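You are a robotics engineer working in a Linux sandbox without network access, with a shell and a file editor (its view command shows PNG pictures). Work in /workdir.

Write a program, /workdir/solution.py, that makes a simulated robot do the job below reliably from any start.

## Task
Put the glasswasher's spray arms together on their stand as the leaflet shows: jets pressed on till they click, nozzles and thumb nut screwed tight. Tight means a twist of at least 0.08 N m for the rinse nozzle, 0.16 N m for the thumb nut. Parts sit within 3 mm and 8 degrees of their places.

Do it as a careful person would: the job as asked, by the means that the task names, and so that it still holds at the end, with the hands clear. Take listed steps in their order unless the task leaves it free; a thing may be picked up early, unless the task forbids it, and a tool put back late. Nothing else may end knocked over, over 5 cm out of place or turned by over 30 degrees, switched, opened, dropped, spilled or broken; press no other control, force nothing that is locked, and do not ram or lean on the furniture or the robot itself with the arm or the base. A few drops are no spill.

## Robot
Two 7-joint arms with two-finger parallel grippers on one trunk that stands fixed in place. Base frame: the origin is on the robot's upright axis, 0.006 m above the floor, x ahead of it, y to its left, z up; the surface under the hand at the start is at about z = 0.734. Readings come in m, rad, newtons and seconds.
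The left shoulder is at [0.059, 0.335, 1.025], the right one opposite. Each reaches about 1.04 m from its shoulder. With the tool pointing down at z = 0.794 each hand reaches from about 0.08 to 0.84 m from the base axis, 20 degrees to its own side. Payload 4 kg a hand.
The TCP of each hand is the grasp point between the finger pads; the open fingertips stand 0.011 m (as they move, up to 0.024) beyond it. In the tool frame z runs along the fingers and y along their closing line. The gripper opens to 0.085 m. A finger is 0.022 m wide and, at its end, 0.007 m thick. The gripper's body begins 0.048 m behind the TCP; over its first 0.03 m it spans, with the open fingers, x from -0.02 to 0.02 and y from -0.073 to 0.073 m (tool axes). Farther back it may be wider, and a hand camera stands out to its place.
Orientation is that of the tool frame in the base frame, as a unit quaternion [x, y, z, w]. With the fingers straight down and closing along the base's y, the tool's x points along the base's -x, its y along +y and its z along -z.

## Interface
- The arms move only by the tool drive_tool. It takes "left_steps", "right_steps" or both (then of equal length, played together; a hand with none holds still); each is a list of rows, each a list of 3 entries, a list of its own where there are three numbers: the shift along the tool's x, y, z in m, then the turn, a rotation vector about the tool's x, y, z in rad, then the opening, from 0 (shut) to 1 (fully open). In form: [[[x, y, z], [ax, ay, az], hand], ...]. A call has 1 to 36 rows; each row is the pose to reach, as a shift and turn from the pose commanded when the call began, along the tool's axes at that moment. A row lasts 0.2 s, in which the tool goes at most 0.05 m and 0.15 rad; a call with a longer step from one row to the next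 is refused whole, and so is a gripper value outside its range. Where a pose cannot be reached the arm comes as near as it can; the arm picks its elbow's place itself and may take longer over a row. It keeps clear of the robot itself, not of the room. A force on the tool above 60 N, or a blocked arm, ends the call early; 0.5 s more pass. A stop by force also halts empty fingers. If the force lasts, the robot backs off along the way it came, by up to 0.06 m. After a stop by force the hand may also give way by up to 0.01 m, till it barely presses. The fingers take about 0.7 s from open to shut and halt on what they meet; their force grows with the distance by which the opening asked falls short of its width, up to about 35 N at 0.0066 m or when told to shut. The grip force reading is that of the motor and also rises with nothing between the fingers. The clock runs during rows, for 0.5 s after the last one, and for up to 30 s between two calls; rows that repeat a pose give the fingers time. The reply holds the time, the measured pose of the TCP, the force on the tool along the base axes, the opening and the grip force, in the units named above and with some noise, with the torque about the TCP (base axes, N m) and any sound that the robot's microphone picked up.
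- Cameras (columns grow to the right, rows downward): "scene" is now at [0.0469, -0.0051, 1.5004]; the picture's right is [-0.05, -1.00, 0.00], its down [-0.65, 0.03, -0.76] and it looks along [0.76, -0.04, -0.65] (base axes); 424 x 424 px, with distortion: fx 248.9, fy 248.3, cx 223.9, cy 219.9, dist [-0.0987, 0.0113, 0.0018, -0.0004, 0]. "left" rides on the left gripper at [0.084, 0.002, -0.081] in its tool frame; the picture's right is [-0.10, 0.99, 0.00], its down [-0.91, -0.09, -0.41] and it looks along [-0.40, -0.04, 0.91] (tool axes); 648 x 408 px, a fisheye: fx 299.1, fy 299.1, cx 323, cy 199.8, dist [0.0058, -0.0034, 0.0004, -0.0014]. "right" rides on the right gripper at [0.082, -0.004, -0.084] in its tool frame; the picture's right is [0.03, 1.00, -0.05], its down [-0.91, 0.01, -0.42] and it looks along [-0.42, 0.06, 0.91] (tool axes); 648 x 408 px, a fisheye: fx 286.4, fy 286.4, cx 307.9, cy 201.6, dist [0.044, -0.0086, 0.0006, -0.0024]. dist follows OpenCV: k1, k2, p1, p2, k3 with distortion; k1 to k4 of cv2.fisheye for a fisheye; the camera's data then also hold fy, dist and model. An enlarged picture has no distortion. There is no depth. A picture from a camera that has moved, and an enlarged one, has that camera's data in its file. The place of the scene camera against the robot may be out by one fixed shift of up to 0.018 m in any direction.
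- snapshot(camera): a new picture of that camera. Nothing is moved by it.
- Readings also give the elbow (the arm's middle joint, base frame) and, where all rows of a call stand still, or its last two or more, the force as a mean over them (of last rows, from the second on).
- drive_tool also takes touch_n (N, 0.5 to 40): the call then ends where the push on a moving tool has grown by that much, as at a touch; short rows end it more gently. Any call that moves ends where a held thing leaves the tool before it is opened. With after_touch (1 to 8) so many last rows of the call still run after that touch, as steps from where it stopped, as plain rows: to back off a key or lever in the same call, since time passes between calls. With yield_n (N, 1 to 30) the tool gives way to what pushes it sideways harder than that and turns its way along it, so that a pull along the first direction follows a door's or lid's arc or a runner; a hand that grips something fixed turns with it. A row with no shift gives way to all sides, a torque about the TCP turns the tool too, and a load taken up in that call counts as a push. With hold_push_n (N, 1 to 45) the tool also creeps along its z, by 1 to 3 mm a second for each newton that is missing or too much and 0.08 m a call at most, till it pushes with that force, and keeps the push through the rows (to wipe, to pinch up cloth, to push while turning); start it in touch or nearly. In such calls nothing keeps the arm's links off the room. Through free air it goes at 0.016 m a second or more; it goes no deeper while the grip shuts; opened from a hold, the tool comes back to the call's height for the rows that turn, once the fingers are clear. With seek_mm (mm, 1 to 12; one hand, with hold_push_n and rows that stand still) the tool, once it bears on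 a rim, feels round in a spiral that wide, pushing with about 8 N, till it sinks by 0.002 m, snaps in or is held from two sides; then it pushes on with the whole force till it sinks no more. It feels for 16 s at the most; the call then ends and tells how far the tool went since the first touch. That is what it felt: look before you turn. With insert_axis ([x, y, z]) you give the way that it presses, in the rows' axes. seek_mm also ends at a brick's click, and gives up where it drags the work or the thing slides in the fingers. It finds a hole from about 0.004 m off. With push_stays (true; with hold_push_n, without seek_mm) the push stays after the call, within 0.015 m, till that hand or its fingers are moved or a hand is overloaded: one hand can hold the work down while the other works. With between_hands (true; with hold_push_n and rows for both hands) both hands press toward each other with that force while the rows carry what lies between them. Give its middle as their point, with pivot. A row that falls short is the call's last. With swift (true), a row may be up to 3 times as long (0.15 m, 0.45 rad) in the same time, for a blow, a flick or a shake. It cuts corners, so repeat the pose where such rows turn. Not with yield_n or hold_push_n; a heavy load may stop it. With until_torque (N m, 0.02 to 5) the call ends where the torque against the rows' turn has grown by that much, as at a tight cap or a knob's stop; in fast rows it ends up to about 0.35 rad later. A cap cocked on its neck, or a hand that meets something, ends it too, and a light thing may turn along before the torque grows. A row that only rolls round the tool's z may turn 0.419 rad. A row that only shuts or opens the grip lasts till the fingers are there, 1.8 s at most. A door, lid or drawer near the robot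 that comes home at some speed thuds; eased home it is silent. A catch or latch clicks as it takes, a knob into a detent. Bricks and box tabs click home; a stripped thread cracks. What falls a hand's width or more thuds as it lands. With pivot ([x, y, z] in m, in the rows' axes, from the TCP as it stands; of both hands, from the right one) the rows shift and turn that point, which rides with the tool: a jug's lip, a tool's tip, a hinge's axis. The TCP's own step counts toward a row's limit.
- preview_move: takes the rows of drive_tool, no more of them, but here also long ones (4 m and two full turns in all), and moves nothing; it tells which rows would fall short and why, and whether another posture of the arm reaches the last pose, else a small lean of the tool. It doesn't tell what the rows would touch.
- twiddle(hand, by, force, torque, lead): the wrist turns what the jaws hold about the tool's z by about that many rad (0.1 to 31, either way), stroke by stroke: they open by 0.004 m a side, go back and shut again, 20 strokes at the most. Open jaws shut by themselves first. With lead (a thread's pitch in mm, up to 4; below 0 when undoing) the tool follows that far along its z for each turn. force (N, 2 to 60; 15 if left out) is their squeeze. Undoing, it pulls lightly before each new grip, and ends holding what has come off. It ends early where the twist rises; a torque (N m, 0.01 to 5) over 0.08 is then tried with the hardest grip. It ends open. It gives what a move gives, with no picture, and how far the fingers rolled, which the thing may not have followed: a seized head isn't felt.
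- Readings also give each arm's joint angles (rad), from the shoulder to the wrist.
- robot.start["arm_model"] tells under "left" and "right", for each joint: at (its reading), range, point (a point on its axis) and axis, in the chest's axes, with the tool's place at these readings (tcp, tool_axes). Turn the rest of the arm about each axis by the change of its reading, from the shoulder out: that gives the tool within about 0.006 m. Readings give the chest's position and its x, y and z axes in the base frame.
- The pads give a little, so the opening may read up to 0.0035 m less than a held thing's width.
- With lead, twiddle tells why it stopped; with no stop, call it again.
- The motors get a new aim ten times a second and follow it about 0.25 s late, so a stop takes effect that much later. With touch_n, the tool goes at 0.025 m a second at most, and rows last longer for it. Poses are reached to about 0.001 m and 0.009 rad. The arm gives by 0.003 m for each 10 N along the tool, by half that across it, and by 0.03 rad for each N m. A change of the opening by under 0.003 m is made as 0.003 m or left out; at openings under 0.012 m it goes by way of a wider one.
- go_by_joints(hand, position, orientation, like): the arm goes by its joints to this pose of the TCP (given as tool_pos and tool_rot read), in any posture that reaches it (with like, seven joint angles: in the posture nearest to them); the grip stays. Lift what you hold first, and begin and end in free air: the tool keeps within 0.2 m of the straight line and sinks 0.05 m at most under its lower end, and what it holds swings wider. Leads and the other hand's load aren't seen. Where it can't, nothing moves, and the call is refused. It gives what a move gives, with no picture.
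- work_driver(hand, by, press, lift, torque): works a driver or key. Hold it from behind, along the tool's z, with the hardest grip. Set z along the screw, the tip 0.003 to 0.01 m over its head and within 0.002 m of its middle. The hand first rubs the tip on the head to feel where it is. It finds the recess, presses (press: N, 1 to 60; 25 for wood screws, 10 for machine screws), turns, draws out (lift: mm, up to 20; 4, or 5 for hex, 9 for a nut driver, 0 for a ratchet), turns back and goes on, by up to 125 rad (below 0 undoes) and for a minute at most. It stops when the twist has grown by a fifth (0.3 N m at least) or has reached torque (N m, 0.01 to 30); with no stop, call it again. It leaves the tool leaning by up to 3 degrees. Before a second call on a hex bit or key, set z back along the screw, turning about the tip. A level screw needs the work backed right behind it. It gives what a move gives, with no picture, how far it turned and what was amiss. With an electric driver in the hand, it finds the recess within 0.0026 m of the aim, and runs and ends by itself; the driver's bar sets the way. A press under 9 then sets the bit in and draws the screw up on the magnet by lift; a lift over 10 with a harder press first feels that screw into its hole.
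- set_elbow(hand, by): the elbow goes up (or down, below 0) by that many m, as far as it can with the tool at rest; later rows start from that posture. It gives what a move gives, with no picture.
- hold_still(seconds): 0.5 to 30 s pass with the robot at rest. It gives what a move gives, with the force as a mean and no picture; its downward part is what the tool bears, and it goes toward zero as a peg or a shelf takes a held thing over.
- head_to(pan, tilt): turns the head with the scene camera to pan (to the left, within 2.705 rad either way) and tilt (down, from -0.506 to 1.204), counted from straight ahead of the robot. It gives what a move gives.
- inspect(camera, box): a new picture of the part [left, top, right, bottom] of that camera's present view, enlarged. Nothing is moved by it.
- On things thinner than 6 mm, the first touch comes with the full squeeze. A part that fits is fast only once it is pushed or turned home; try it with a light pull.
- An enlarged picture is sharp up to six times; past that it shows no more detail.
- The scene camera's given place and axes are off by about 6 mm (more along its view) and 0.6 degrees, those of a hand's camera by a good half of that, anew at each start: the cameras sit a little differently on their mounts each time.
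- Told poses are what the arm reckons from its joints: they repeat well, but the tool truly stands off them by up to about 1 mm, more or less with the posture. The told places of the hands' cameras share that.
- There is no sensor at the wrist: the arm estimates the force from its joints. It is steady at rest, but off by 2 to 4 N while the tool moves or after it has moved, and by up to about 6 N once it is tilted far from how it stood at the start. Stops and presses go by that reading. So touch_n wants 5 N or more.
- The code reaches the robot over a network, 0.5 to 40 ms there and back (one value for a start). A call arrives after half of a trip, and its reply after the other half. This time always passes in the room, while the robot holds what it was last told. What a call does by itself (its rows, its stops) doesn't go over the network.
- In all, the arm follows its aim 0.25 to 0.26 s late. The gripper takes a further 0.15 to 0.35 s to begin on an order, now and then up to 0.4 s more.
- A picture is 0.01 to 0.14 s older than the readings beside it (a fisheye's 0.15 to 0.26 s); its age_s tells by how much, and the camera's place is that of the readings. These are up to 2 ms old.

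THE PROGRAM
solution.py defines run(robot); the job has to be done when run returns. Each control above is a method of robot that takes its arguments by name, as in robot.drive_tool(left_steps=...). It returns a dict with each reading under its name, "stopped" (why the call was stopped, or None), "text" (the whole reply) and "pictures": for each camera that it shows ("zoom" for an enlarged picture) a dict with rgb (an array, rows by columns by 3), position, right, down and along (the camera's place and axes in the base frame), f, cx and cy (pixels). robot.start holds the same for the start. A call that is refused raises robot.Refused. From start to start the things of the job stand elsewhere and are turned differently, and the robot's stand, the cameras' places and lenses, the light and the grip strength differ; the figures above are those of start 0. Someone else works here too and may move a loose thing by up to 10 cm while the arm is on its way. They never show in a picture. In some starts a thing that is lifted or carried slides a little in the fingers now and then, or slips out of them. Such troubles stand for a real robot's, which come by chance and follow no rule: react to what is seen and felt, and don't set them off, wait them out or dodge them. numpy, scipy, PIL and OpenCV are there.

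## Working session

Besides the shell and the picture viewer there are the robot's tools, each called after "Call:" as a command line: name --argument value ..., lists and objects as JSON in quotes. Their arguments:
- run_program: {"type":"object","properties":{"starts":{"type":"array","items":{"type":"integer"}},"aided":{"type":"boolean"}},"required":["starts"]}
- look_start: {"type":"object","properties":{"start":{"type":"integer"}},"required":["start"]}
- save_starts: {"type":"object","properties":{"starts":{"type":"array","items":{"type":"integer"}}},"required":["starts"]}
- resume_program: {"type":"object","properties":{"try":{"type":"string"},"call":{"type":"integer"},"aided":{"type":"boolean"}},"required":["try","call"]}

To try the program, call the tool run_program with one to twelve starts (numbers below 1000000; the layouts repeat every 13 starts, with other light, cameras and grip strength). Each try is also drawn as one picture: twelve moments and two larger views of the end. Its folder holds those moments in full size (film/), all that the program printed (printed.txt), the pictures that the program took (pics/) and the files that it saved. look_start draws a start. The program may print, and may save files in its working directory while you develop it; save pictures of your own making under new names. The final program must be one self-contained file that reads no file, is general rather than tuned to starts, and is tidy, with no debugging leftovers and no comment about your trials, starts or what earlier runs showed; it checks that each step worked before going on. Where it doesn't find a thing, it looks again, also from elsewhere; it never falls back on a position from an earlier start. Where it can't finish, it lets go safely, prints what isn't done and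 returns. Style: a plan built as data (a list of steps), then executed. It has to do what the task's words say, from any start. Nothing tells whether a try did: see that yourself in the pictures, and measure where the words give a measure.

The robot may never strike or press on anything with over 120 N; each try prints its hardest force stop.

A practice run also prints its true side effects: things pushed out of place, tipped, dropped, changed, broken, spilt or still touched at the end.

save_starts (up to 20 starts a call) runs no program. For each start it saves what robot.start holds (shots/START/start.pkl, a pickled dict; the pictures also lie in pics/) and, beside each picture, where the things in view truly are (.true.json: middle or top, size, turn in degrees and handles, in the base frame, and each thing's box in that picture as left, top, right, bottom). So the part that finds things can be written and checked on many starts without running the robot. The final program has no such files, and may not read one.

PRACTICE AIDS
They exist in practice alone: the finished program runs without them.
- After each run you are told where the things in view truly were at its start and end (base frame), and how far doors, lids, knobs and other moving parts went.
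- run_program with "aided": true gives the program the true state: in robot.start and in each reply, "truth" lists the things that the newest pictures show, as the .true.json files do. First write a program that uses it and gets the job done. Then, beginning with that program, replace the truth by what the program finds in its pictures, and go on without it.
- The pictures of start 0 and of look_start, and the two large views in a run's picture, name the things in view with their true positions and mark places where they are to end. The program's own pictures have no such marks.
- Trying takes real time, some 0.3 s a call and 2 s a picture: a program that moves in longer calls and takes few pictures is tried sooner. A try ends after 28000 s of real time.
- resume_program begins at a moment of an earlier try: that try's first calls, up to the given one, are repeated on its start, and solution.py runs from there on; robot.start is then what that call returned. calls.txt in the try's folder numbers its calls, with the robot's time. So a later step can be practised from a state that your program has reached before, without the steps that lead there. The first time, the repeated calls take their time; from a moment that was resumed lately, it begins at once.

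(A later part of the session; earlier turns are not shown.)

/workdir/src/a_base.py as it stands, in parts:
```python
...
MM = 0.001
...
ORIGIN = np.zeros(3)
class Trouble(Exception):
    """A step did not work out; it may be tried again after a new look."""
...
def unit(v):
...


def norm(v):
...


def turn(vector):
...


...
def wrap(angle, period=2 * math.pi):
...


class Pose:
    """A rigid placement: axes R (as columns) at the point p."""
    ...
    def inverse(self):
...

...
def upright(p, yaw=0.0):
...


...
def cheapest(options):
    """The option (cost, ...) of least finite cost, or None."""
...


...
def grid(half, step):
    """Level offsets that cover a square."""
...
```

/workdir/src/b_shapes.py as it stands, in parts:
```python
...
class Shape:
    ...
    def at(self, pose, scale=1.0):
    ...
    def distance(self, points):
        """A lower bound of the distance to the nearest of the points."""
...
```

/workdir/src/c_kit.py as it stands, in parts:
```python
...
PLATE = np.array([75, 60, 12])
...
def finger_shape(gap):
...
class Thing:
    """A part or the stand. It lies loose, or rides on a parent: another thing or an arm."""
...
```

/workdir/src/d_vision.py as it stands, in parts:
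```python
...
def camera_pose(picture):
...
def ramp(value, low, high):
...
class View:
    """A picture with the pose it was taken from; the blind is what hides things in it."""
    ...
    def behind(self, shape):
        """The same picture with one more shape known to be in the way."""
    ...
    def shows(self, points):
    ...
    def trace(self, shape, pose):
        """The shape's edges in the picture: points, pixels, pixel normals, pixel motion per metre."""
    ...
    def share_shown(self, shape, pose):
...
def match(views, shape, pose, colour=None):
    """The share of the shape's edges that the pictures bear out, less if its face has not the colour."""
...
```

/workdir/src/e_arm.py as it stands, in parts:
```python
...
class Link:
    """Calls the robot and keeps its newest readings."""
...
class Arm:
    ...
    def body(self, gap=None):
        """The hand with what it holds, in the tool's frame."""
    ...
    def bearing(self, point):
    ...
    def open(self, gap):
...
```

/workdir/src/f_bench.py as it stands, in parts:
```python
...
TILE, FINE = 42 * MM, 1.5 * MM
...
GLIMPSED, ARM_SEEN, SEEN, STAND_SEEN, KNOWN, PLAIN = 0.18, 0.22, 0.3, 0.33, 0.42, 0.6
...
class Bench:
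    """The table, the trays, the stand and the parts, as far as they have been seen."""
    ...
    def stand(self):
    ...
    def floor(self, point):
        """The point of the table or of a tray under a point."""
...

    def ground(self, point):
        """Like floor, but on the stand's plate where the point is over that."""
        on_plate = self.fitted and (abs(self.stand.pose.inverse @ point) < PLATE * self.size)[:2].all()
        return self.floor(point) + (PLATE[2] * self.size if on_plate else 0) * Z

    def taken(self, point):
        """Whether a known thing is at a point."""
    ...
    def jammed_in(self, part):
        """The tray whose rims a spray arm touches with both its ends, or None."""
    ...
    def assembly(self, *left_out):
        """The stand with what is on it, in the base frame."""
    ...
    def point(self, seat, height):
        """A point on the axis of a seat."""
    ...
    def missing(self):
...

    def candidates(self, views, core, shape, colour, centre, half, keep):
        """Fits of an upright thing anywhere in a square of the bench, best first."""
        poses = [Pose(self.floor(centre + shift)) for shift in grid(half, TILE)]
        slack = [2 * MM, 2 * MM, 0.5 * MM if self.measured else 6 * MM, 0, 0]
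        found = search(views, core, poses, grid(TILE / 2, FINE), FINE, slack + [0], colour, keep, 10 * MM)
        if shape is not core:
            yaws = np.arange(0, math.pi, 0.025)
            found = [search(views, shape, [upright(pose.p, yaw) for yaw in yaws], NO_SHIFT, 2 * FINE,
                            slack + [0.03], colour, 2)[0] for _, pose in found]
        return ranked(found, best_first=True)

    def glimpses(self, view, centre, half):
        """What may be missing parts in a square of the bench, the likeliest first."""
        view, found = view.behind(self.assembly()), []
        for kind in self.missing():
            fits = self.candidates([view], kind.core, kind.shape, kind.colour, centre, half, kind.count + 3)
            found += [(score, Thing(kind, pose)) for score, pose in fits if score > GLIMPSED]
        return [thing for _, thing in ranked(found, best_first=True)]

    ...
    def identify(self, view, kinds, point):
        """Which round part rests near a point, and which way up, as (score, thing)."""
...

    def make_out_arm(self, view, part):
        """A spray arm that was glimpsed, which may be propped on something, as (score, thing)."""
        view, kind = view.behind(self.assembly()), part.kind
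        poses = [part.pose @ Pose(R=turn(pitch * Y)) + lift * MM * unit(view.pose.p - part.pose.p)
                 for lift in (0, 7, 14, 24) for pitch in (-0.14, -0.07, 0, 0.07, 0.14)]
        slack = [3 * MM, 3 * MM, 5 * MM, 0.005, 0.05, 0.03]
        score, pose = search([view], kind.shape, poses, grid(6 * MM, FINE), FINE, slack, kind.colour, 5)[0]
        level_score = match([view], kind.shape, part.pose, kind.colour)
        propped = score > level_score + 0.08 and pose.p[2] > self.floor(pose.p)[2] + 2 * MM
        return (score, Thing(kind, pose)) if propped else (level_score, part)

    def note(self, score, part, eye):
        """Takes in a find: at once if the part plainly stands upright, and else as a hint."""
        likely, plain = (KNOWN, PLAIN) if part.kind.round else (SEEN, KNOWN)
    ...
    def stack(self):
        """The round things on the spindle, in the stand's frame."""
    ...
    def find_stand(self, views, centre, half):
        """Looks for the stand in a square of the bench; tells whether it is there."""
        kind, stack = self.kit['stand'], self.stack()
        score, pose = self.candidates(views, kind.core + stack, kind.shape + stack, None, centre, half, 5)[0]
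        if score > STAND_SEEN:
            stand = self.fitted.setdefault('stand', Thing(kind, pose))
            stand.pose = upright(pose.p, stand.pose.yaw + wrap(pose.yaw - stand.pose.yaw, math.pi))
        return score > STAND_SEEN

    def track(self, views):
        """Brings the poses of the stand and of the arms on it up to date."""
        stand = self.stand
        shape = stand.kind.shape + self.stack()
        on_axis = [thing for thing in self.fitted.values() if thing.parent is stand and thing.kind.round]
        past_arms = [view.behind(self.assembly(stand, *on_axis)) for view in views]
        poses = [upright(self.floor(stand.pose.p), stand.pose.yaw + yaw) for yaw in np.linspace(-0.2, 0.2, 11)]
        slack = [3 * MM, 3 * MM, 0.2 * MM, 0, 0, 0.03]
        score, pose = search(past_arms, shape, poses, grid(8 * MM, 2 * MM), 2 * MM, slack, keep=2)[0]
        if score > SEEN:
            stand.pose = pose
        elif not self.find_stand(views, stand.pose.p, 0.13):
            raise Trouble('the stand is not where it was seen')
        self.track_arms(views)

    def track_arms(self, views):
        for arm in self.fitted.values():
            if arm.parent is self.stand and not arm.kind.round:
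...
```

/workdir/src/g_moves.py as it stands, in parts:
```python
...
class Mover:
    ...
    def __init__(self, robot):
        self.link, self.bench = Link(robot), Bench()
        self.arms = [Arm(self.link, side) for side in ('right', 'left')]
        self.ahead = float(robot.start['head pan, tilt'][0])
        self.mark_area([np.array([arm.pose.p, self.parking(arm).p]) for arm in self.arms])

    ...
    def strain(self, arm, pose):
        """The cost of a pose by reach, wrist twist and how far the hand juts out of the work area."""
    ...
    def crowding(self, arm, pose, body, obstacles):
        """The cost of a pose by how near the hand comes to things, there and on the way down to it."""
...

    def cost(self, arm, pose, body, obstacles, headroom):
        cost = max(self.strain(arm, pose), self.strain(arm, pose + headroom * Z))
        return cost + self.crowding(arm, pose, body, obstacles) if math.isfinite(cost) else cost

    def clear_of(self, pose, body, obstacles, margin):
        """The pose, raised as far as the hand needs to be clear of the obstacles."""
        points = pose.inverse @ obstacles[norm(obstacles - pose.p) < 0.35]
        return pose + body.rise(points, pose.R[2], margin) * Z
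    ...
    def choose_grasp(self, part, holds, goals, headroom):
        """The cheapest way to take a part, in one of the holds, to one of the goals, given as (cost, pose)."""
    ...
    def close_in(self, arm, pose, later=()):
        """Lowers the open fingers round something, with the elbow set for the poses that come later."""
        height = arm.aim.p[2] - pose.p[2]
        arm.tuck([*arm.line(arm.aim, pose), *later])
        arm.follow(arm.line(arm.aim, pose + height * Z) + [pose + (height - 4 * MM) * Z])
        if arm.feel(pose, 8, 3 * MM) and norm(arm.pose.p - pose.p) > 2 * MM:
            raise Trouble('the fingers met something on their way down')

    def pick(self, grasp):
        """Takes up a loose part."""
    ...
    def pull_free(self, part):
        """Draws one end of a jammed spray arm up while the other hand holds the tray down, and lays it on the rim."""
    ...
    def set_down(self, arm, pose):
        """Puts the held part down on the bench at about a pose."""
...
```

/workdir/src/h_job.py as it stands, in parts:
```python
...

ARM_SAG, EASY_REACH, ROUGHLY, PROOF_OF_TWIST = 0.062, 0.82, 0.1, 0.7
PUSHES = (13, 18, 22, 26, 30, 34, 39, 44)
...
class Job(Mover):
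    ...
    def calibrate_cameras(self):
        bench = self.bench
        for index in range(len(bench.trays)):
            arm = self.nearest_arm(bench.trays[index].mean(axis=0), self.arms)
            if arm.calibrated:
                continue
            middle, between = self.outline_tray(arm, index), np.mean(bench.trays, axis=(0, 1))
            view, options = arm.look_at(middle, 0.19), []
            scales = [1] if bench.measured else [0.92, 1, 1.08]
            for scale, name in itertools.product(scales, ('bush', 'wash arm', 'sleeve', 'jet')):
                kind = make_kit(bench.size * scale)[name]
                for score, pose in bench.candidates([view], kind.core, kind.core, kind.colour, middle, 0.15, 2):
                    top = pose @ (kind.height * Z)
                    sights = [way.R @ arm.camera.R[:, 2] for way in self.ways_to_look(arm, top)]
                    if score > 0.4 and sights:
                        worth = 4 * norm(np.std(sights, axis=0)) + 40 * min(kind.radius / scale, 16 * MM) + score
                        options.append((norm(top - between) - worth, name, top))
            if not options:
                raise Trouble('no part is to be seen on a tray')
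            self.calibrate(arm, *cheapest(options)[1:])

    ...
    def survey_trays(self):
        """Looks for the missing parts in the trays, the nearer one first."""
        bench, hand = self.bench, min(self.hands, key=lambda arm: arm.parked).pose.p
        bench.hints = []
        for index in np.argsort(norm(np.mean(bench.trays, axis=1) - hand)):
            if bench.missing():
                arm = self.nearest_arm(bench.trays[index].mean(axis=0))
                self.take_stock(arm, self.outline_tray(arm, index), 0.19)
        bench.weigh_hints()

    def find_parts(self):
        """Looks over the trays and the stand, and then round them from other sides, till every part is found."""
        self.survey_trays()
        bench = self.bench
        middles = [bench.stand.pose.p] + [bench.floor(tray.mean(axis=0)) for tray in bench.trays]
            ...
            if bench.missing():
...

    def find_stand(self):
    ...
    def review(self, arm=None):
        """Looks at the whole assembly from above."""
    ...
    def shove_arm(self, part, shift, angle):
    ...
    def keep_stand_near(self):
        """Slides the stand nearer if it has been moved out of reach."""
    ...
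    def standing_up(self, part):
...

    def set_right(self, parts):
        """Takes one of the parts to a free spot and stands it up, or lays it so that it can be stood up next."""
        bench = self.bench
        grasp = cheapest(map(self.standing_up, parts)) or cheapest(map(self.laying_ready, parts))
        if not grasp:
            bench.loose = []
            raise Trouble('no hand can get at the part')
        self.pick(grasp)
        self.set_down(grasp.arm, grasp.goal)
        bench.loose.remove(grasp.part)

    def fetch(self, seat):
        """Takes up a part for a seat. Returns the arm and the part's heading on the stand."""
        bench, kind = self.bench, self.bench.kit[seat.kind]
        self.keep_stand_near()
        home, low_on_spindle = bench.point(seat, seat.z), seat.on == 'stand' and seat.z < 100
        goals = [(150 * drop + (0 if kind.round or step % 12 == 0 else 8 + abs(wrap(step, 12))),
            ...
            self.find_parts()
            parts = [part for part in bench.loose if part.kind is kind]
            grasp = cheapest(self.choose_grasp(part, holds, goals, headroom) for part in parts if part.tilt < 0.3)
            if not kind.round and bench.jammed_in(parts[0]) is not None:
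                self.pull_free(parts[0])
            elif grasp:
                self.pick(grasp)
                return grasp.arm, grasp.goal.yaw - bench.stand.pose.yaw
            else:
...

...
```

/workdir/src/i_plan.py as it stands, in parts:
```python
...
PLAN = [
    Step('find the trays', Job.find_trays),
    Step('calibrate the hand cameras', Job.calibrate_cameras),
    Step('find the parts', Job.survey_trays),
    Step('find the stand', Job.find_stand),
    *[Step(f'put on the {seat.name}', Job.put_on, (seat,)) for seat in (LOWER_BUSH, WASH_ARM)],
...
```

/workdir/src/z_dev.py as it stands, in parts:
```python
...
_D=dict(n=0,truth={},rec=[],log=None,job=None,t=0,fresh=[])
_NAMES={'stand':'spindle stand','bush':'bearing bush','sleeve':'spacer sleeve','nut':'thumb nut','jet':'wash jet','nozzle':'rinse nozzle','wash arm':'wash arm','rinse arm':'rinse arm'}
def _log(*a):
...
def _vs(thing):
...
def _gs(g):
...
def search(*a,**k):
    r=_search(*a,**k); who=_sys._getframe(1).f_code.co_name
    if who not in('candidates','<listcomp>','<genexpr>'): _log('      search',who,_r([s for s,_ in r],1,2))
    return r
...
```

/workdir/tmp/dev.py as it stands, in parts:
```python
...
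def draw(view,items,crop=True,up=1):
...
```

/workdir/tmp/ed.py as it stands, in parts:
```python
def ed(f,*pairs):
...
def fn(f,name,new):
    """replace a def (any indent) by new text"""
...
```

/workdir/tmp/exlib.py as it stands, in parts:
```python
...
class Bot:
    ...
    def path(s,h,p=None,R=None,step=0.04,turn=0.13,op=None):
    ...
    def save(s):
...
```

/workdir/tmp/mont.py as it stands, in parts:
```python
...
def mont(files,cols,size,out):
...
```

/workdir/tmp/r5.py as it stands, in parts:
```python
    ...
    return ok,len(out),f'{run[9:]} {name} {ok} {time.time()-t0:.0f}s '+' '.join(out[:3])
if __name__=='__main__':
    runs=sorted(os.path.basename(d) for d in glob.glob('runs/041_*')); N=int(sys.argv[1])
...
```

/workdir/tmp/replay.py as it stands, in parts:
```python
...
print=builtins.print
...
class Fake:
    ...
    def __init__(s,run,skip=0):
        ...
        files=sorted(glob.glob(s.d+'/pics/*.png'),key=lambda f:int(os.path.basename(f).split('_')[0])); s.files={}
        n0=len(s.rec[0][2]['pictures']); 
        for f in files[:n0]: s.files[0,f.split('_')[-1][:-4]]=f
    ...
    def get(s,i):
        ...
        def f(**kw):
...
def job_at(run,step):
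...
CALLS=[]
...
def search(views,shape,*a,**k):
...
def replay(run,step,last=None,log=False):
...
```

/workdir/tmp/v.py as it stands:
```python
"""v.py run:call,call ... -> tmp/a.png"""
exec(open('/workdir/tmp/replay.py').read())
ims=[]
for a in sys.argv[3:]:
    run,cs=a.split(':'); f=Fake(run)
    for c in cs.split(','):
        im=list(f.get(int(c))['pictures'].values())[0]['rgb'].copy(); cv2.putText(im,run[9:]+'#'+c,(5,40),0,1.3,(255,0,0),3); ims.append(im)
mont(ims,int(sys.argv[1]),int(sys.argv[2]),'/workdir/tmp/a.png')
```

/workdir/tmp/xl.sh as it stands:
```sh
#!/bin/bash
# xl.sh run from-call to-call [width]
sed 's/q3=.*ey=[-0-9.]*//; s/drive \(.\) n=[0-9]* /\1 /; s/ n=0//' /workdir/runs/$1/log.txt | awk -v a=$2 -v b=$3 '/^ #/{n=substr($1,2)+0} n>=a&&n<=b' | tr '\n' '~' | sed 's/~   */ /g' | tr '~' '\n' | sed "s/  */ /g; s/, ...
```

```bash
cd /workdir && grep -H "held thing left" runs/*/log.txt | grep -v "^runs/029" | sed 's/q3=.*stopped/stopped/; s/(.*//; s/runs.//; s/.log.txt//' | cut -c1-140; tmp/xl.sh 043_start48 78 84 200; grep "touch_n" runs/043_start48/log.txt | cut -c1-100; python3 tmp/v.py 3 420 043_start48:80,$(grep -B3 "identify 0.77 nozzle err.-0.1 1.0" runs/043_start48/log.txt | grep -o "#[0-9]*" | head -1 | tr -d '#')
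```

```text
012_start0:turn 0.5 t 302.1 p [0.5113, -0.0864, 0.8715] F [-1.5, -0.2, 2.6] T [0.1, 0.01, 0.03] gap 0.0 gf 28.3 | stopped in row 9 
018_start0: #77 drive r n=32 t=150 p=[622.5 -91.0 810.6] F=[-0 -1 3] gap=0.0 stopped in row 20 
018_start0:!! draw the stand within reach: the right arm was stopped: stopped in row 20 
018_start0:<run_path>.Trouble: the right arm was stopped: stopped in row 20 
028_start9: #487 drive r n=26 t=1036 p=[283.3 -575.0 809.9] F=[-1 -1 -2] gap=0.0 stopped in row 5 
030_start11: #99 drive r n=7 t=160 p=[664.8 -140.2 926.8] F=[-2 -2 1] gap=0.0 stopped in row 4 
030_start3: #100 drive r n=4 t=162 p=[699.4 -154.8 931.4] F=[0 -1 1] gap=0.0 stopped in row 4 
030_start3: #605 drive r n=4 t=1070 p=[655.3 -380.4 801.9] F=[1 -2 -1] gap=0.0 stopped in row 4 
030_start4: #661 drive r n=4 t=1172 p=[700.2 -318.5 784.9] F=[-1 2 -1] gap=0.0 stopped in row 4 
030_start6: #126 drive l n=9 t=221 p=[690.8 292.9 815.0] F=[-2 3 -3] gap=0.0 stopped in row 4 
030_start6: #469 drive r n=16 t=830 p=[720.0 -203.7 869.2] F=[0 -0 -1] gap=0.0 stopped in row 11 
030_start6: #546 drive r n=4 t=964 p=[665.5 -366.4 799.5] F=[0 -0 -1] gap=0.0 stopped in row 4 
030_start7: #128 drive r n=13 t=232 p=[654.9 -23.4 949.4] F=[-0 2 -0] gap=0.0 stopped in row 13 
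030_start8: #332 drive r n=11 t=586 p=[707.4 -200.9 823.7] F=[-2 0 3] gap=0.0 stopped in row 5 
033_start18: #96 drive r n=27 t=156 p=[608.5 -254.5 834.0] F=[-0 1 -2] gap=0.0 stopped in row 7 
034_start7: #18 drive r n=4 t=235 p=[654.0 262.5 797.3] F=[-1 -3 -3] gap=0.0 stopped in row 4 
038_start17: #100 drive r n=7 t=160 p=[679.3 -56.1 900.2] F=[1 2 -2] gap=0.0 stopped in row 7 
038_start24: #318 drive r n=4 t=566 p=[606.5 -325.7 797.7] F=[1 -0 1] gap=0.0 stopped in row 4 
038_start24: #518 drive l n=11 t=876 p=[613.1 -102.1 880.6] F=[1 2 -1] gap=0.0 stopped in row 3 
043_start48: #62 drive r n=33 t=103 p=[325.4 -564.8 826.1] F=[-3 2 2] gap=0.0 stopped in row 12 
 #78 r [314.2 -568.3 799.6] F=[-2 1 3] gap=85.1 
 #79 r [314.4 -568.5 799.7] F=[-2 0 2] gap=44.5 
 #80 inspect [277,200,417,340] [0.91 0.91] check_loose bush err[-0.3 0.4 0.4] tilt 0.0/0
 #81 r [314.4 -568.3 795.7] F=[-1 2 4] gap=44.5 
 #82 r [314.9 -568.6 775.9] F=[-1 1 4] gap=44.5 {touch_n: 8} stopped in row 9 right hand: the force on the tool changed by as much as was asked; the 
!! put on the lower bush: the fingers met something on their way down
 #83 r [314.9 -568.6 775.9] F=[-1 0 2] gap=50.4 
 #84 r [313.9 -568.2 959.2] F=[-3 2 2] gap=50.4 
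 #59 drive r n=9 t=97 p=[256.9 -597.0 771.3] F=[-2 -0 4] gap=45.2 q3=0.19 q4=1.90 q7=-2.7 ey=-0.46 {
 #82 drive r n=9 t=138 p=[314.9 -568.6 775.9] F=[-1 1 4] gap=44.5 q3=0.25 q4=2.17 q7=-2.7 ey=-0.35 {
 #102 drive r n=9 t=173 p=[314.7 -568.2 775.4] F=[-3 -1 4] gap=44.8 q3=0.24 q4=2.17 q7=-2.7 ey=-0.35
 #122 drive r n=9 t=208 p=[313.9 -568.9 775.7] F=[-1 3 3] gap=45.2 q3=0.25 q4=2.18 q7=-2.7 ey=-0.34 
 #142 drive r n=9 t=243 p=[314.2 -568.7 775.7] F=[-2 1 4] gap=45.2 q3=0.24 q4=2.17 q7=-2.7 ey=-0.34 
 #162 drive r n=9 t=279 p=[314.3 -569.1 775.6] F=[-1 1 3] gap=45.2 q3=0.24 q4=2.17 q7=-2.7 ey=-0.35 
 #182 drive r n=9 t=315 p=[314.2 -568.4 775.6] F=[-1 2 3] gap=45.2 q3=0.24 q4=2.17 q7=-2.7 ey=-0.34 
```

View /workdir/tmp/a.png

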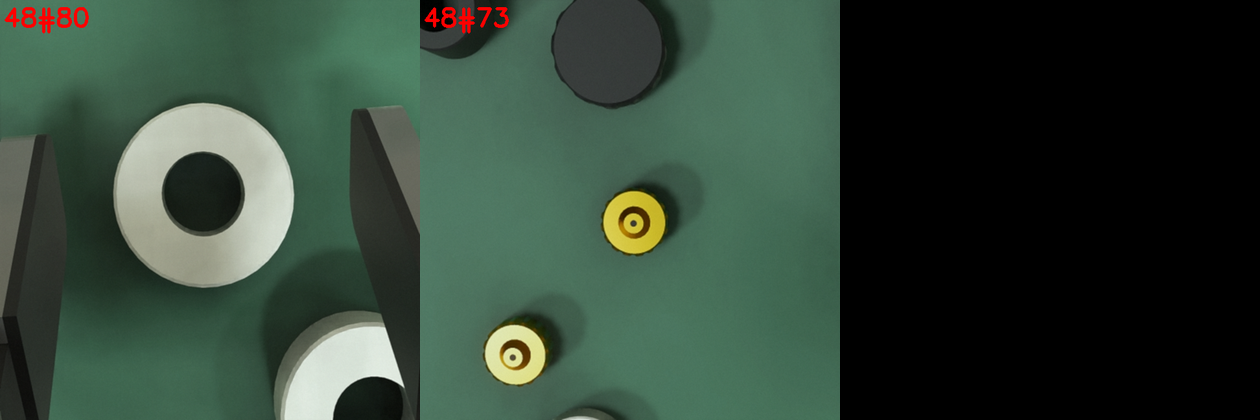

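```bash
cd /workdir && cat > tmp/s1.py <<'E'
exec(open('/workdir/tmp/replay.py').read())
job=job_at('043_start48',4); f=job.fake; arm=job.arms[0]; job.link.readings=f.rec[82][2]; P=arm.pose; body=arm.body(.0445); T=f.rec[72][2]['truth']
inv={v:k for k,v in _NAMES.items()}
for t in T:
    if t['name'] in inv:
        k=job.bench.kit[inv[t['name']]]; po=upright([*t['centre'][:2],t['foot_top_z'][0]],np.radians(t['yaw']))
        a,b=body.distance(P.inverse@(po@k.shape.skin[:,0])),body.distance(P.inverse@(po@k.shape.edges[:,0]))
        if b<.015: print(t['name'],t['centre'],round(a*1000,1),round(b*1000,1),(P.inverse@(po@(k.height*Z))*1000).round())
E
python3 tmp/s1.py; grep -B9 "!! screw nozzle 1 tight" runs/043_start30/log.txt | cut -c1-150; grep -B3 "!! calibrate" runs/043_start27/log.txt | cut -c1-150;  grep -m1 -B3 "!! put on the wash" runs/043_start37/log.txt | cut -c1-150; for s in 37 39 41; do echo $s; grep -E "make_out_arm|search check_loose" runs/043_start$s/log.txt | grep -v "search make\|arm 0.[012]" | head -8 | cut -c1-150; done; grep -h "search track_arm" runs/04[13]*/log.txt | awk '{print substr($3,2,3)}' | sort | uniq -c | tr '\n' ' '
```

```text
bearing bush [0.308, -0.529, 0.75] 10.2 9.9 [-36.  26.  -4.]
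bearing bush [0.31, -0.577, 0.75] 6.0 6.0 [-4.  0. 21.]
rinse nozzle [0.347, -0.596, 0.754] 1.6 1.3 [ -1. -41.  14.]
      search track_arm [0.84 0.02 0.02]
      search track_arm [0.21 0.08 0.08]
      search track_arm [0.23 0.12 0.08]
    track [681.7 -52.8 729.8] 83.5 stand err[-5.3 1.2 -0.1] yaw 8.5 tilt 0.0/0; rel -9.3 wash arm err[-3.8 1.7 0.2] yaw -1.8 tilt 1.0/0; rel -25.9 rin
 #536 drive l n=12 t=919 p=[719.5 21.0 874.2] F=[-2 1 -0] gap=43.2 q3=0.31 q4=1.24 q7=-1.6 ey=0.07   
 #537 inspect [245, 216, 403, 374]
      search track_arm [0.82 0.80 0.79]
      search track_arm [0.12 0.09 0.06]
      search track_arm [0.15 0.14 0.12]
!! screw nozzle 1 tight: the rinse arm cannot be made out on the stand
 #46 drive r n=4 t=82 p=[563.8 -331.0 856.9] F=[2 1 -1] gap=85.2 q3=0.17 q4=1.52 q7=-1.0 ey=-0.34   
 #47 inspect [257, 157, 369, 269]
      search calibrate [0.11 0.10 0.10 0.09]
!! calibrate the hand cameras: the bush is not where it was seen
 #115 drive r n=2 t=201 p=[448.1 -219.3 807.9] F=[1 1 1] gap=62.3 q3=0.02 q4=2.15 q7=2.5 ey=-0.36   
 #116 inspect [194, 143, 418, 367]
      search check_loose [0.04 0.04]
!! put on the wash arm: the wash arm is not where it was seen
37
    make_out_arm 0.53 rinse arm err[0.1 0.2 -0.8] yaw -0.7 tilt 0.0/0 tilt 0.00
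    make_out_arm 0.45 wash arm err[-249.0 -445.5 -3.8] yaw -82.2 tilt 0.0/0 tilt 0.00
      search check_loose [0.86 0.85]
      search check_loose [0.04 0.04]
    make_out_arm 0.59 wash arm err[-0.5 0.9 -0.5] yaw -0.2 tilt 0.0/0 tilt 0.00
      search check_loose [0.83 0.83]
    make_out_arm 0.37 wash arm err[-238.1 -232.9 -14.8] yaw -6.8 tilt 0.0/0 tilt 0.00
    make_out_arm 0.36 wash arm err[-215.7 -159.0 -14.8] yaw -8.5 tilt 0.0/0 tilt 0.00
39
    make_out_arm 0.49 rinse arm err[1.1 0.8 0.4] yaw 0.4 tilt 0.0/0 tilt 0.00
    make_out_arm 0.57 wash arm err[0.9 2.1 -0.9] yaw -0.4 tilt 0.0/0 tilt 0.00
      search check_loose [0.86 0.86]
      search check_loose [0.67 0.25]
    make_out_arm 0.34 wash arm err[145.3 -403.9 -3.9] yaw -33.2 tilt 2.0/0 tilt 0.04
    make_out_arm 0.51 wash arm err[151.6 -472.9 -16.7] yaw -33.8 tilt 0.0/0 tilt 0.00
    make_out_arm 0.50 rinse arm err[0.9 1.1 0.2] yaw 0.5 tilt 0.0/0 tilt 0.00
    make_out_arm 0.42 wash arm err[-259.4 -3.7 4.4] yaw -76.5 tilt 13.9/0 tilt 0.24
41
    make_out_arm 0.52 rinse arm err[1.0 0.3 0.0] yaw -0.2 tilt 0.0/0 tilt 0.00
    make_out_arm 0.59 wash arm err[0.1 1.1 -1.2] yaw -0.2 tilt 0.0/0 tilt 0.00
      search check_loose [0.87 0.31]
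      search check_loose [0.77 0.77]
    make_out_arm 0.53 wash arm err[-2.1 12.8 -9.4] yaw -0.4 tilt 3.3/2 tilt 0.06
    make_out_arm 0.52 rinse arm err[1.1 0.3 -0.0] yaw -0.2 tilt 0.0/0 tilt 0.00
    make_out_arm 0.52 rinse arm err[1.0 0.4 0.0] yaw -0.2 tilt 0.0/0 tilt 0.00
    make_out_arm 0.52 rinse arm err[1.0 0.1 -0.1] yaw -0.2 tilt 0.0/0 tilt 0.00
      1 0.0       4 0.1       2 0.2      37 0.3     115 0.4     516 0.5     495 0.6      61 0.7       2 0.8 
```

```bash
cd /workdir && grep -B14 "!! screw nozzle 1 tight" runs/043_start30/log.txt | head -6 | cut -c1-150; cat > tmp/s2.py <<'E'
exec(open('/workdir/tmp/replay.py').read())
out=[]
replay('043_start30',14); out+=[c for c in CALLS if c['who'] in('track','candidates','<listcomp>') and c['n']==535][:1]; CALLS.clear()
replay('043_start37',2); out+=[c for c in CALLS if c['who']=='make_out_arm' and c['a'][4]=='blue' and c['r'][0][0]>.3][:1]; CALLS.clear()
replay('043_start39',5); out+=[c for c in CALLS if c['who']=='make_out_arm' and c['a'][4]=='blue' and c['r'][0][0]>.4][:3]; CALLS.clear()
ims=[draw(c['views'][0],[(c['shape'],c['r'][0][1])],crop=False) for c in out]
ims.append(Fake('043_start27').get(47)['pictures']['zoom']['rgb'])
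mont(ims,3,450,'tmp/a.png')
E
python3 tmp/s2.py
```

```text
 #532 drive l n=3 t=908 p=[518.3 -62.8 949.7] F=[-3 1 -1] gap=43.2 q3=0.58 q4=1.52 q7=0.1 ey=0.12   
 #533 go_by l n=0 t=912 p=[780.3 -81.3 950.7] F=[-4 2 -1] gap=43.2 q3=0.20 q4=0.30 q7=-1.2 ey=0.05   
 #534 drive l n=8 t=914 p=[784.2 -84.9 879.4] F=[-3 2 -0] gap=43.2 q3=0.22 q4=0.39 q7=-1.3 ey=0.04   
 #535 inspect [77, 80, 405, 408]
      search track [0.39 0.39]
      search track_arm [0.84 0.02 0.02]
screw nozzle 1 tight: the rinse arm cannot be made out on the stand
find the parts: the right arm was stopped: the hand has fallen short of its aim
put on the wash arm: the right arm was stopped: the hand has fallen short of its aim
replay diverges at 111 drive_tool go_by_joints
```

View /workdir/tmp/a.png

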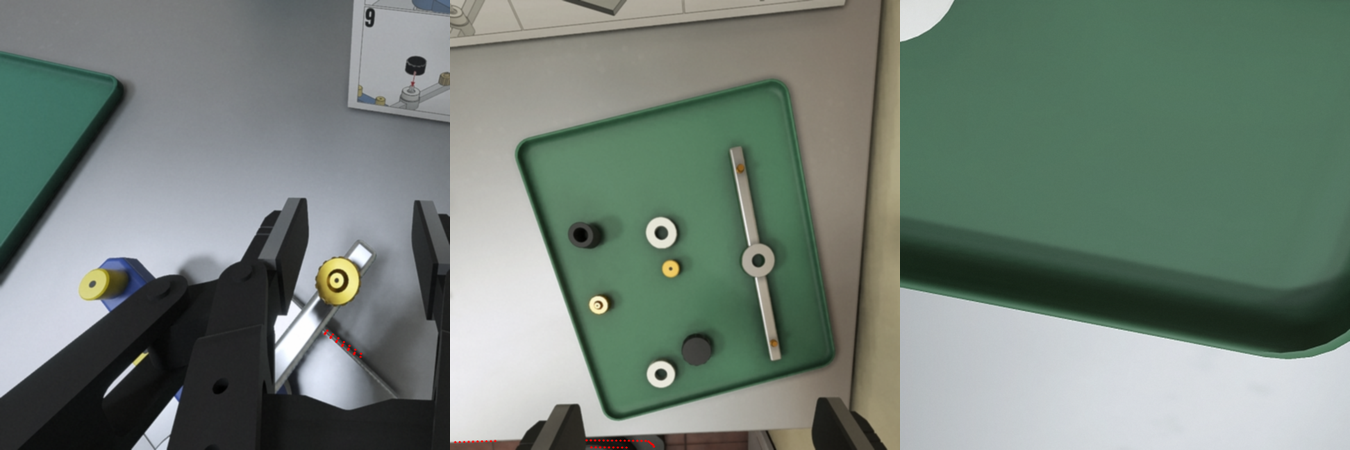

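```bash
cd /workdir
cat > tmp/s3.py <<'E'
exec(open('/workdir/tmp/replay.py').read())
from multiprocessing import Pool
R=[]
_t=Bench.track
def tr(s,views):
    n=len(CALLS); before=s.stand.pose; ta=s.track_arms
    try: _t(s,views)
    finally:
        c=CALLS[n]; T=[t for t in _D['fresh'] if t['name']=='spindle stand']
        if T: _D['st']=T[0]
        if 'st' in _D:
            t=_D['st']; sc,p=c['r'][0]; E=lambda p:(norm(p.p[:2]-t['centre'][:2])*1000,abs(np.degrees(wrap(p.yaw-np.radians(t['yaw']),np.pi))))
            R.append((max(v.share_shown(c['shape'],before) for v in c['views']),sum(len(v.trace(c['shape'],before)[0]) for v in c['views']),sc,*E(p),*E(before),_D['step']))
        CALLS.clear()
Bench.track=tr
def one(run):
    R.clear(); _D.pop('st',None)
    for st in range(4,20):
        _D['step']=st; replay(run,st)
    return list(R)
if __name__=='__main__':
    with Pool(2) as P: A=np.array(sum(P.map(one,[f'041_start{s}' for s in(28,30,31,35,37,39)],1),[]))
    np.save('tmp/s3.npy',A)
    for lo,hi in((0,.05),(.05,.1),(.1,.15),(.15,.2),(.2,.3),(.3,.4),(.4,.6),(.6,1.1)):
        B=A[(A[:,0]>=lo)&(A[:,0]<hi)]
        if len(B): print(lo,len(B),'n %.0f score %.2f/%.2f'%(B[:,1].mean(),B[:,2].min(),B[:,2].mean()),'pos mean %.1f max %.1f yaw max %.1f'%(B[:,3].mean(),B[:,3].max(),B[:,4].max()),sorted(set(B[:,7].astype(int).tolist())))
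E
OMP_NUM_THREADS=1 OPENBLAS_NUM_THREADS=1 timeout 570 python3 tmp/s3.py 2>&1 | tail -14
```

```text
replay diverges at 335 drive_tool go_by_joints
screw nozzle 1 tight: the left arm was stopped: the hand has fallen short of its aim
replay diverges at 367 drive_tool go_by_joints
put on the upper bush: the right arm was stopped: the hand has fallen short of its aim
replay diverges at 492 drive_tool go_by_joints
put on the thumb nut: the right arm was stopped: the hand has fallen short of its aim
replay diverges at 514 drive_tool go_by_joints
0 1 n 16 score 0.36/0.36 pos mean 3.9 max 3.9 yaw max 6.2 [14]
0.1 1 n 71 score 0.51/0.51 pos mean 1.7 max 1.7 yaw max 1.8 [14]
0.15 2 n 92 score 0.52/0.53 pos mean 1.4 max 1.6 yaw max 0.5 [14]
0.2 1 n 122 score 0.45/0.45 pos mean 3.4 max 3.4 yaw max 1.2 [14]
0.3 4 n 208 score 0.43/0.52 pos mean 2.2 max 3.6 yaw max 0.3 [6, 12, 13]
0.4 2 n 308 score 0.41/0.47 pos mean 1.5 max 1.7 yaw max 0.9 [14]
0.6 56 n 460 score 0.36/0.54 pos mean 1.1 max 4.0 yaw max 1.6 [4, 6, 12, 13, 14, 15, 16, 18, 19]
```

```bash
cd /workdir && python3 - <<'E'
import sys; sys.path.insert(0,'tmp')
from ed import *
fn('f_bench','ground','''
    def ground(self, point):
        """Like floor, but on the stand's plate where the point is over that."""
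        on_plate = self.fitted and (abs(self.stand.pose.inverse @ point) < PLATE * self.size + 4 * MM)[:2].all()
        return self.floor(point) + (PLATE[2] * self.size if on_plate else 0) * Z
''')
ed('f_bench','''    def candidates(self, views, core, shape, colour, centre, half, keep):
        """Fits of an upright thing anywhere in a square of the bench, best first."""
        poses = [Pose(self.floor(centre + shift)) for shift in grid(half, TILE)]
''','''    def candidates(self, views, core, shape, colour, tiles, keep):
        """Fits of an upright thing anywhere on some tiles of the bench, given by their middles, best first."""
        poses = [Pose(tile) for tile in tiles]
''',
'''        view, found = view.behind(self.assembly()), []
        for kind in self.missing():
            fits = self.candidates([view], kind.core, kind.shape, kind.colour, centre, half, kind.count + 3)
''','''        tiles, found = [self.ground(centre + shift) for shift in grid(half, TILE)], []
        for kind in self.missing():
            fits = self.candidates([view], kind.core, kind.shape, kind.colour, tiles, kind.count + 3)
''',
'''        score, pose = self.candidates(views, kind.core + stack, kind.shape + stack, None, centre, half, 5)[0]
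''','''        tiles = [self.floor(centre + shift) for shift in grid(half, TILE)]
        score, pose = self.candidates(views, kind.core + stack, kind.shape + stack, None, tiles, 5)[0]
''')
fn('f_bench','make_out_arm','''
    def make_out_arm(self, view, part):
        """A spray arm that was glimpsed, which may be propped on something, as (score, thing)."""
        kind, level = part.kind, part.pose
        poses = [level @ Pose(R=turn(pitch * Y)) + lift * MM * unit(view.pose.p - level.p)
                 for lift in (0, 7, 14, 24) for pitch in (-0.14, -0.07, 0, 0.07, 0.14)]
        slack = [3 * MM, 3 * MM, 5 * MM, 0.005, 0.05, 0.03]
        score, pose = search([view], kind.shape, poses, grid(6 * MM, FINE), FINE, slack, kind.colour, 5)[0]
        level_score = match([view], kind.shape, level, kind.colour)
        if score < level_score + 0.08 or pose.p[2] < level.p[2] + 2 * MM:
            score, pose = level_score, level
        return score * ramp(view.share_shown(kind.shape, pose), 0.4, 0.8), Thing(kind, pose)
''')
fn('f_bench','track','''
    def track(self, views):
        """Brings the poses of the stand, unless it hardly shows, and of the arms on it up to date."""
        stand = self.stand
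        shape = stand.kind.shape + self.stack()
        on_axis = [thing for thing in self.fitted.values() if thing.parent is stand and thing.kind.round]
        past_arms = [view.behind(self.assembly(stand, *on_axis)) for view in views]
        if max(view.share_shown(shape, stand.pose) for view in past_arms) > 0.15:
            poses = [upright(self.floor(stand.pose.p), stand.pose.yaw + yaw) for yaw in np.linspace(-0.2, 0.2, 11)]
            slack = [3 * MM, 3 * MM, 0.2 * MM, 0, 0, 0.03]
            score, pose = search(past_arms, shape, poses, grid(8 * MM, 2 * MM), 2 * MM, slack, keep=2)[0]
            if score > SEEN:
                stand.pose = pose
            elif not self.find_stand(views, stand.pose.p, 0.13):
                raise Trouble('the stand is not where it was seen')
        self.track_arms(views)
''')
ed('h_job',"""                for score, pose in bench.candidates([view], kind.core, kind.core, kind.colour, middle, 0.15, 2):
""","""                for score, pose in bench.candidates([view], kind.core, kind.core, kind.colour, tiles, 2):
""","""            scales = [1] if""","""            tiles = [bench.floor(middle + shift) for shift in grid(0.15, TILE)]
            scales = [1] if""",
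'''    def find_parts(self):
        """Looks over the trays and the stand, and then round them from other sides, till every part is found."""
''','''    def find_parts(self, kind):
        """Looks over the trays and the stand, and then round them from other sides, till every part is found.

        Returns the loose parts of one kind. If there is none, the spray arms are swung off what they may hide.
        """
''','''        if bench.missing():
            raise Trouble('not found: ' + ', '.join(kind.name for kind in bench.missing()))
''','''        parts = [part for part in bench.loose if part.kind is kind]
        if not parts:
            if 'wash arm' in bench.fitted:
                self.swing_clear(bench.fitted['wash arm'].pose @ X)
            raise Trouble(f'no {kind.name} is to be found')
        return parts
''')
fn('h_job','true_up','''
    def swing_arms(self, aim, tolerance):
        """Swings each spray arm to the heading that aim makes of the one that the leaflet shows."""
        bench = self.bench
        for _ in range(7):
            arms = [part for part in bench.fitted.values() if part.seat and not part.kind.round]
            angles = [wrap(aim(bench.stand.pose.yaw + part.seat.yaw) - part.pose.yaw, math.pi) for part in arms]
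            if max(map(abs, angles), default=0) < tolerance:
                return
            worst = int(np.argmax(np.abs(angles)))
            self.review(self.shove_arm(arms[worst], ORIGIN, np.clip(angles[worst], -WIDE_SWING, WIDE_SWING)))
        raise Trouble('the spray arms do not stay where they are swung')

    def swing_clear(self, point):
        """Swings the spray arms away from a point."""
        across = bearing(point - self.bench.stand.pose.p) + math.pi / 2
        self.swing_arms(lambda yaw: yaw + np.clip(wrap(across - yaw, math.pi), -WIDE_SWING, WIDE_SWING), 0.25)

    def true_up(self, tolerance=0.05):
        self.swing_arms(lambda yaw: yaw, tolerance)
''')
fn('h_job','set_right','''
    def set_right(self, parts):
        """Takes one of the parts to a free spot and stands it up, or lays it so that it can be stood up next.

        Where no hand can get at any of them, the spray arms are swung out of the way.
        """
        bench, small = self.bench, [part for part in parts if part.kind.round]
        grasp = cheapest(map(self.standing_up, small)) or cheapest(map(self.laying_ready, small))
        if not grasp:
            self.swing_clear(parts[0].middle)
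            bench.loose = []
            raise Trouble(f'no hand can get at the {parts[0].kind.name}')
        self.pick(grasp)
        self.set_down(grasp.arm, grasp.goal)
        bench.loose.remove(grasp.part)
''')
fn('h_job','fetch','''
    def grasp_for(self, part, seat):
        """The cheapest way to take an upright part to a seat; low on the spindle it may slide down the last bit."""
        bench, kind = self.bench, part.kind
        home, low_on_spindle = bench.point(seat, seat.z), seat.on == 'stand' and seat.z < 100
        goals = [(150 * drop + (0 if kind.round or step % 12 == 0 else 8 + abs(wrap(step, 12))),
                  upright(home + drop * Z, bench.stand.pose.yaw + seat.yaw + step * math.pi / 12))
                 for step in range(24) for drop in ((0, 20 * MM, 35 * MM) if low_on_spindle else (0,))]
        holds = self.holds(kind, 0.5 if seat.z < 50 and low_on_spindle else 0.15)
        return self.choose_grasp(part, holds, goals, (seat.tip - seat.z) * bench.size + 20 * MM)

    def fetch(self, seat):
        """Takes up a part for a seat. Returns the arm and the part's heading on the stand."""
        bench, kind = self.bench, self.bench.kit[seat.kind]
        self.keep_stand_near()
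        for _ in range(5):
            parts = self.find_parts(kind)
            grasp = cheapest(self.grasp_for(part, seat) for part in parts if part.tilt < 0.3)
            if not kind.round and bench.jammed_in(parts[0]) is not None:
                self.pull_free(parts[0])
            elif grasp:
                self.pick(grasp)
                return grasp.arm, grasp.goal.yaw - bench.stand.pose.yaw
            else:
                self.set_right(parts)
        raise Trouble(f'no hand can take a {seat.kind} to its place')
''')
ed('h_job',"ARM_SAG, EASY_REACH, ROUGHLY, PROOF_OF_TWIST = 0.062, 0.82, 0.1, 0.7","ARM_SAG, ROUGHLY, WIDE_SWING = 0.062, 0.1, 0.8\nEASY_REACH, PROOF_OF_TWIST = 0.82, 0.7")
fn('g_moves','cost','''
    def cost(self, arm, pose, body, obstacles, headroom):
        """The whole cost of a pose; it is higher where the fingers have met something before."""
        cost = max(self.strain(arm, pose), self.strain(arm, pose + headroom * Z))
        cost += sum(6 for snag in self.snags if norm(snag.p - pose.p) < 20 * MM and norm(snag.R - pose.R).max() < 0.4)
        return cost + self.crowding(arm, pose, body, obstacles) if math.isfinite(cost) else cost
''')
ed('g_moves',"        self.link, self.bench = Link(robot), Bench()","        self.link, self.bench, self.snags = Link(robot), Bench(), []",
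"            raise Trouble('the fingers met","            self.snags.append(pose)\n            raise Trouble('the fingers met")
E
cat > tmp/s4.py <<'E'
exec(open('/workdir/tmp/replay.py').read())
import re
for s,step,name in((41,5,'wash arm'),(29,5,'wash arm'),(37,5,'wash arm'),(39,5,'wash arm'),(27,6,'jet'),(47,12,'nozzle'),(32,13,'nozzle')):
    job=job_at(f'043_start{s}',step); f=job.fake; b=job.bench; t=open(f.d+'/log.txt').read(); kind=b.kit[name]
    n=int(re.findall(r'#(\d+) inspect[^\n]*\n +search track ',t)[-1]); e=f.get(n); _D['fresh']=e['truth']; p=e['pictures']['zoom']
    arm=next(a for a in job.arms if a.side==f.rec[n][1]['camera']); job.link.readings=f.rec[n-1][2]
    v=View(p,camera_pose(p)@arm.mount_error,finger_shape(arm.gap).at(arm.pose)); b.missing=lambda:[kind]; b.loose=[x for x in b.loose if x.kind is not kind]; out=[]
    for g in b.glimpses(v,b.stand.pose.p,.19):
        if b.taken(g.middle): out.append('taken '+_vs(g)); continue
        sc,pt=b.identify(v,[kind],g.middle) if kind.round else b.make_out_arm(v,g)
        if sc>.25:
            b.loose.append(pt); out.append(f'{sc:.2f} {_vs(pt)} -> '+_gs(job.grasp_for(pt,PLAN[step].arguments[0]) if pt.tilt<.3 else job.standing_up(pt))[:45]); b.loose.remove(pt)
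    print(s,out)
E
python3 tmp/s4.py
```

```text
41 ['0.61 wash arm err[0.3 0.8 -0.3] yaw -0.0 tilt 2.0/2 -> 9.5 left lean 0.63->0.66 at [-8 0 26] twist -']
29 ['0.27 wash arm err[-0.5 3.0 0.6] yaw 1.1 tilt 0.0/177 -> 8.6 right lean 0.54->0.54 at [-6 0 26] twist ']
37 ['0.61 wash arm err[-0.1 0.7 -2.0] yaw -0.2 tilt 0.0/0 -> 10.4 left lean 0.66->0.66 at [-8 0 26] twist ']
39 ['0.60 wash arm err[-0.1 1.4 -1.5] yaw 0.9 tilt 0.0/0 -> 9.1 left lean 0.54->0.54 at [-6 0 26] twist -', 'taken wash arm err[0.3 4.3 -16.1] yaw 1.4 tilt 0.0/0']
27 ['0.63 jet err[-1.1 0.9 -3.2] tilt 0.0/0 -> 9.6 right lean 0.30->0.30 at [-5 0 29] twist ', '0.26 jet err[-1.4 0.7 -0.2] tilt 90.0/0 -> none', 'taken jet err[-30.7 -162.4 -10.0] tilt 0.0/0']
47 ['0.61 nozzle err[1.1 0.2 -2.7] tilt 0.0/0 -> none', 'taken nozzle err[3.3 -0.2 -14.4] tilt 0.0/0', 'taken nozzle err[-100.5 -56.4 -14.0] tilt 0.0/0']
32 ['taken nozzle err[-35.3 30.7 -1.1] tilt 0.0/145', '0.50 nozzle err[0.2 -0.7 -1.9] tilt 146.1/145 -> none', 'taken nozzle err[-71.2 101.2 -101.8] tilt 0.0/4']
```

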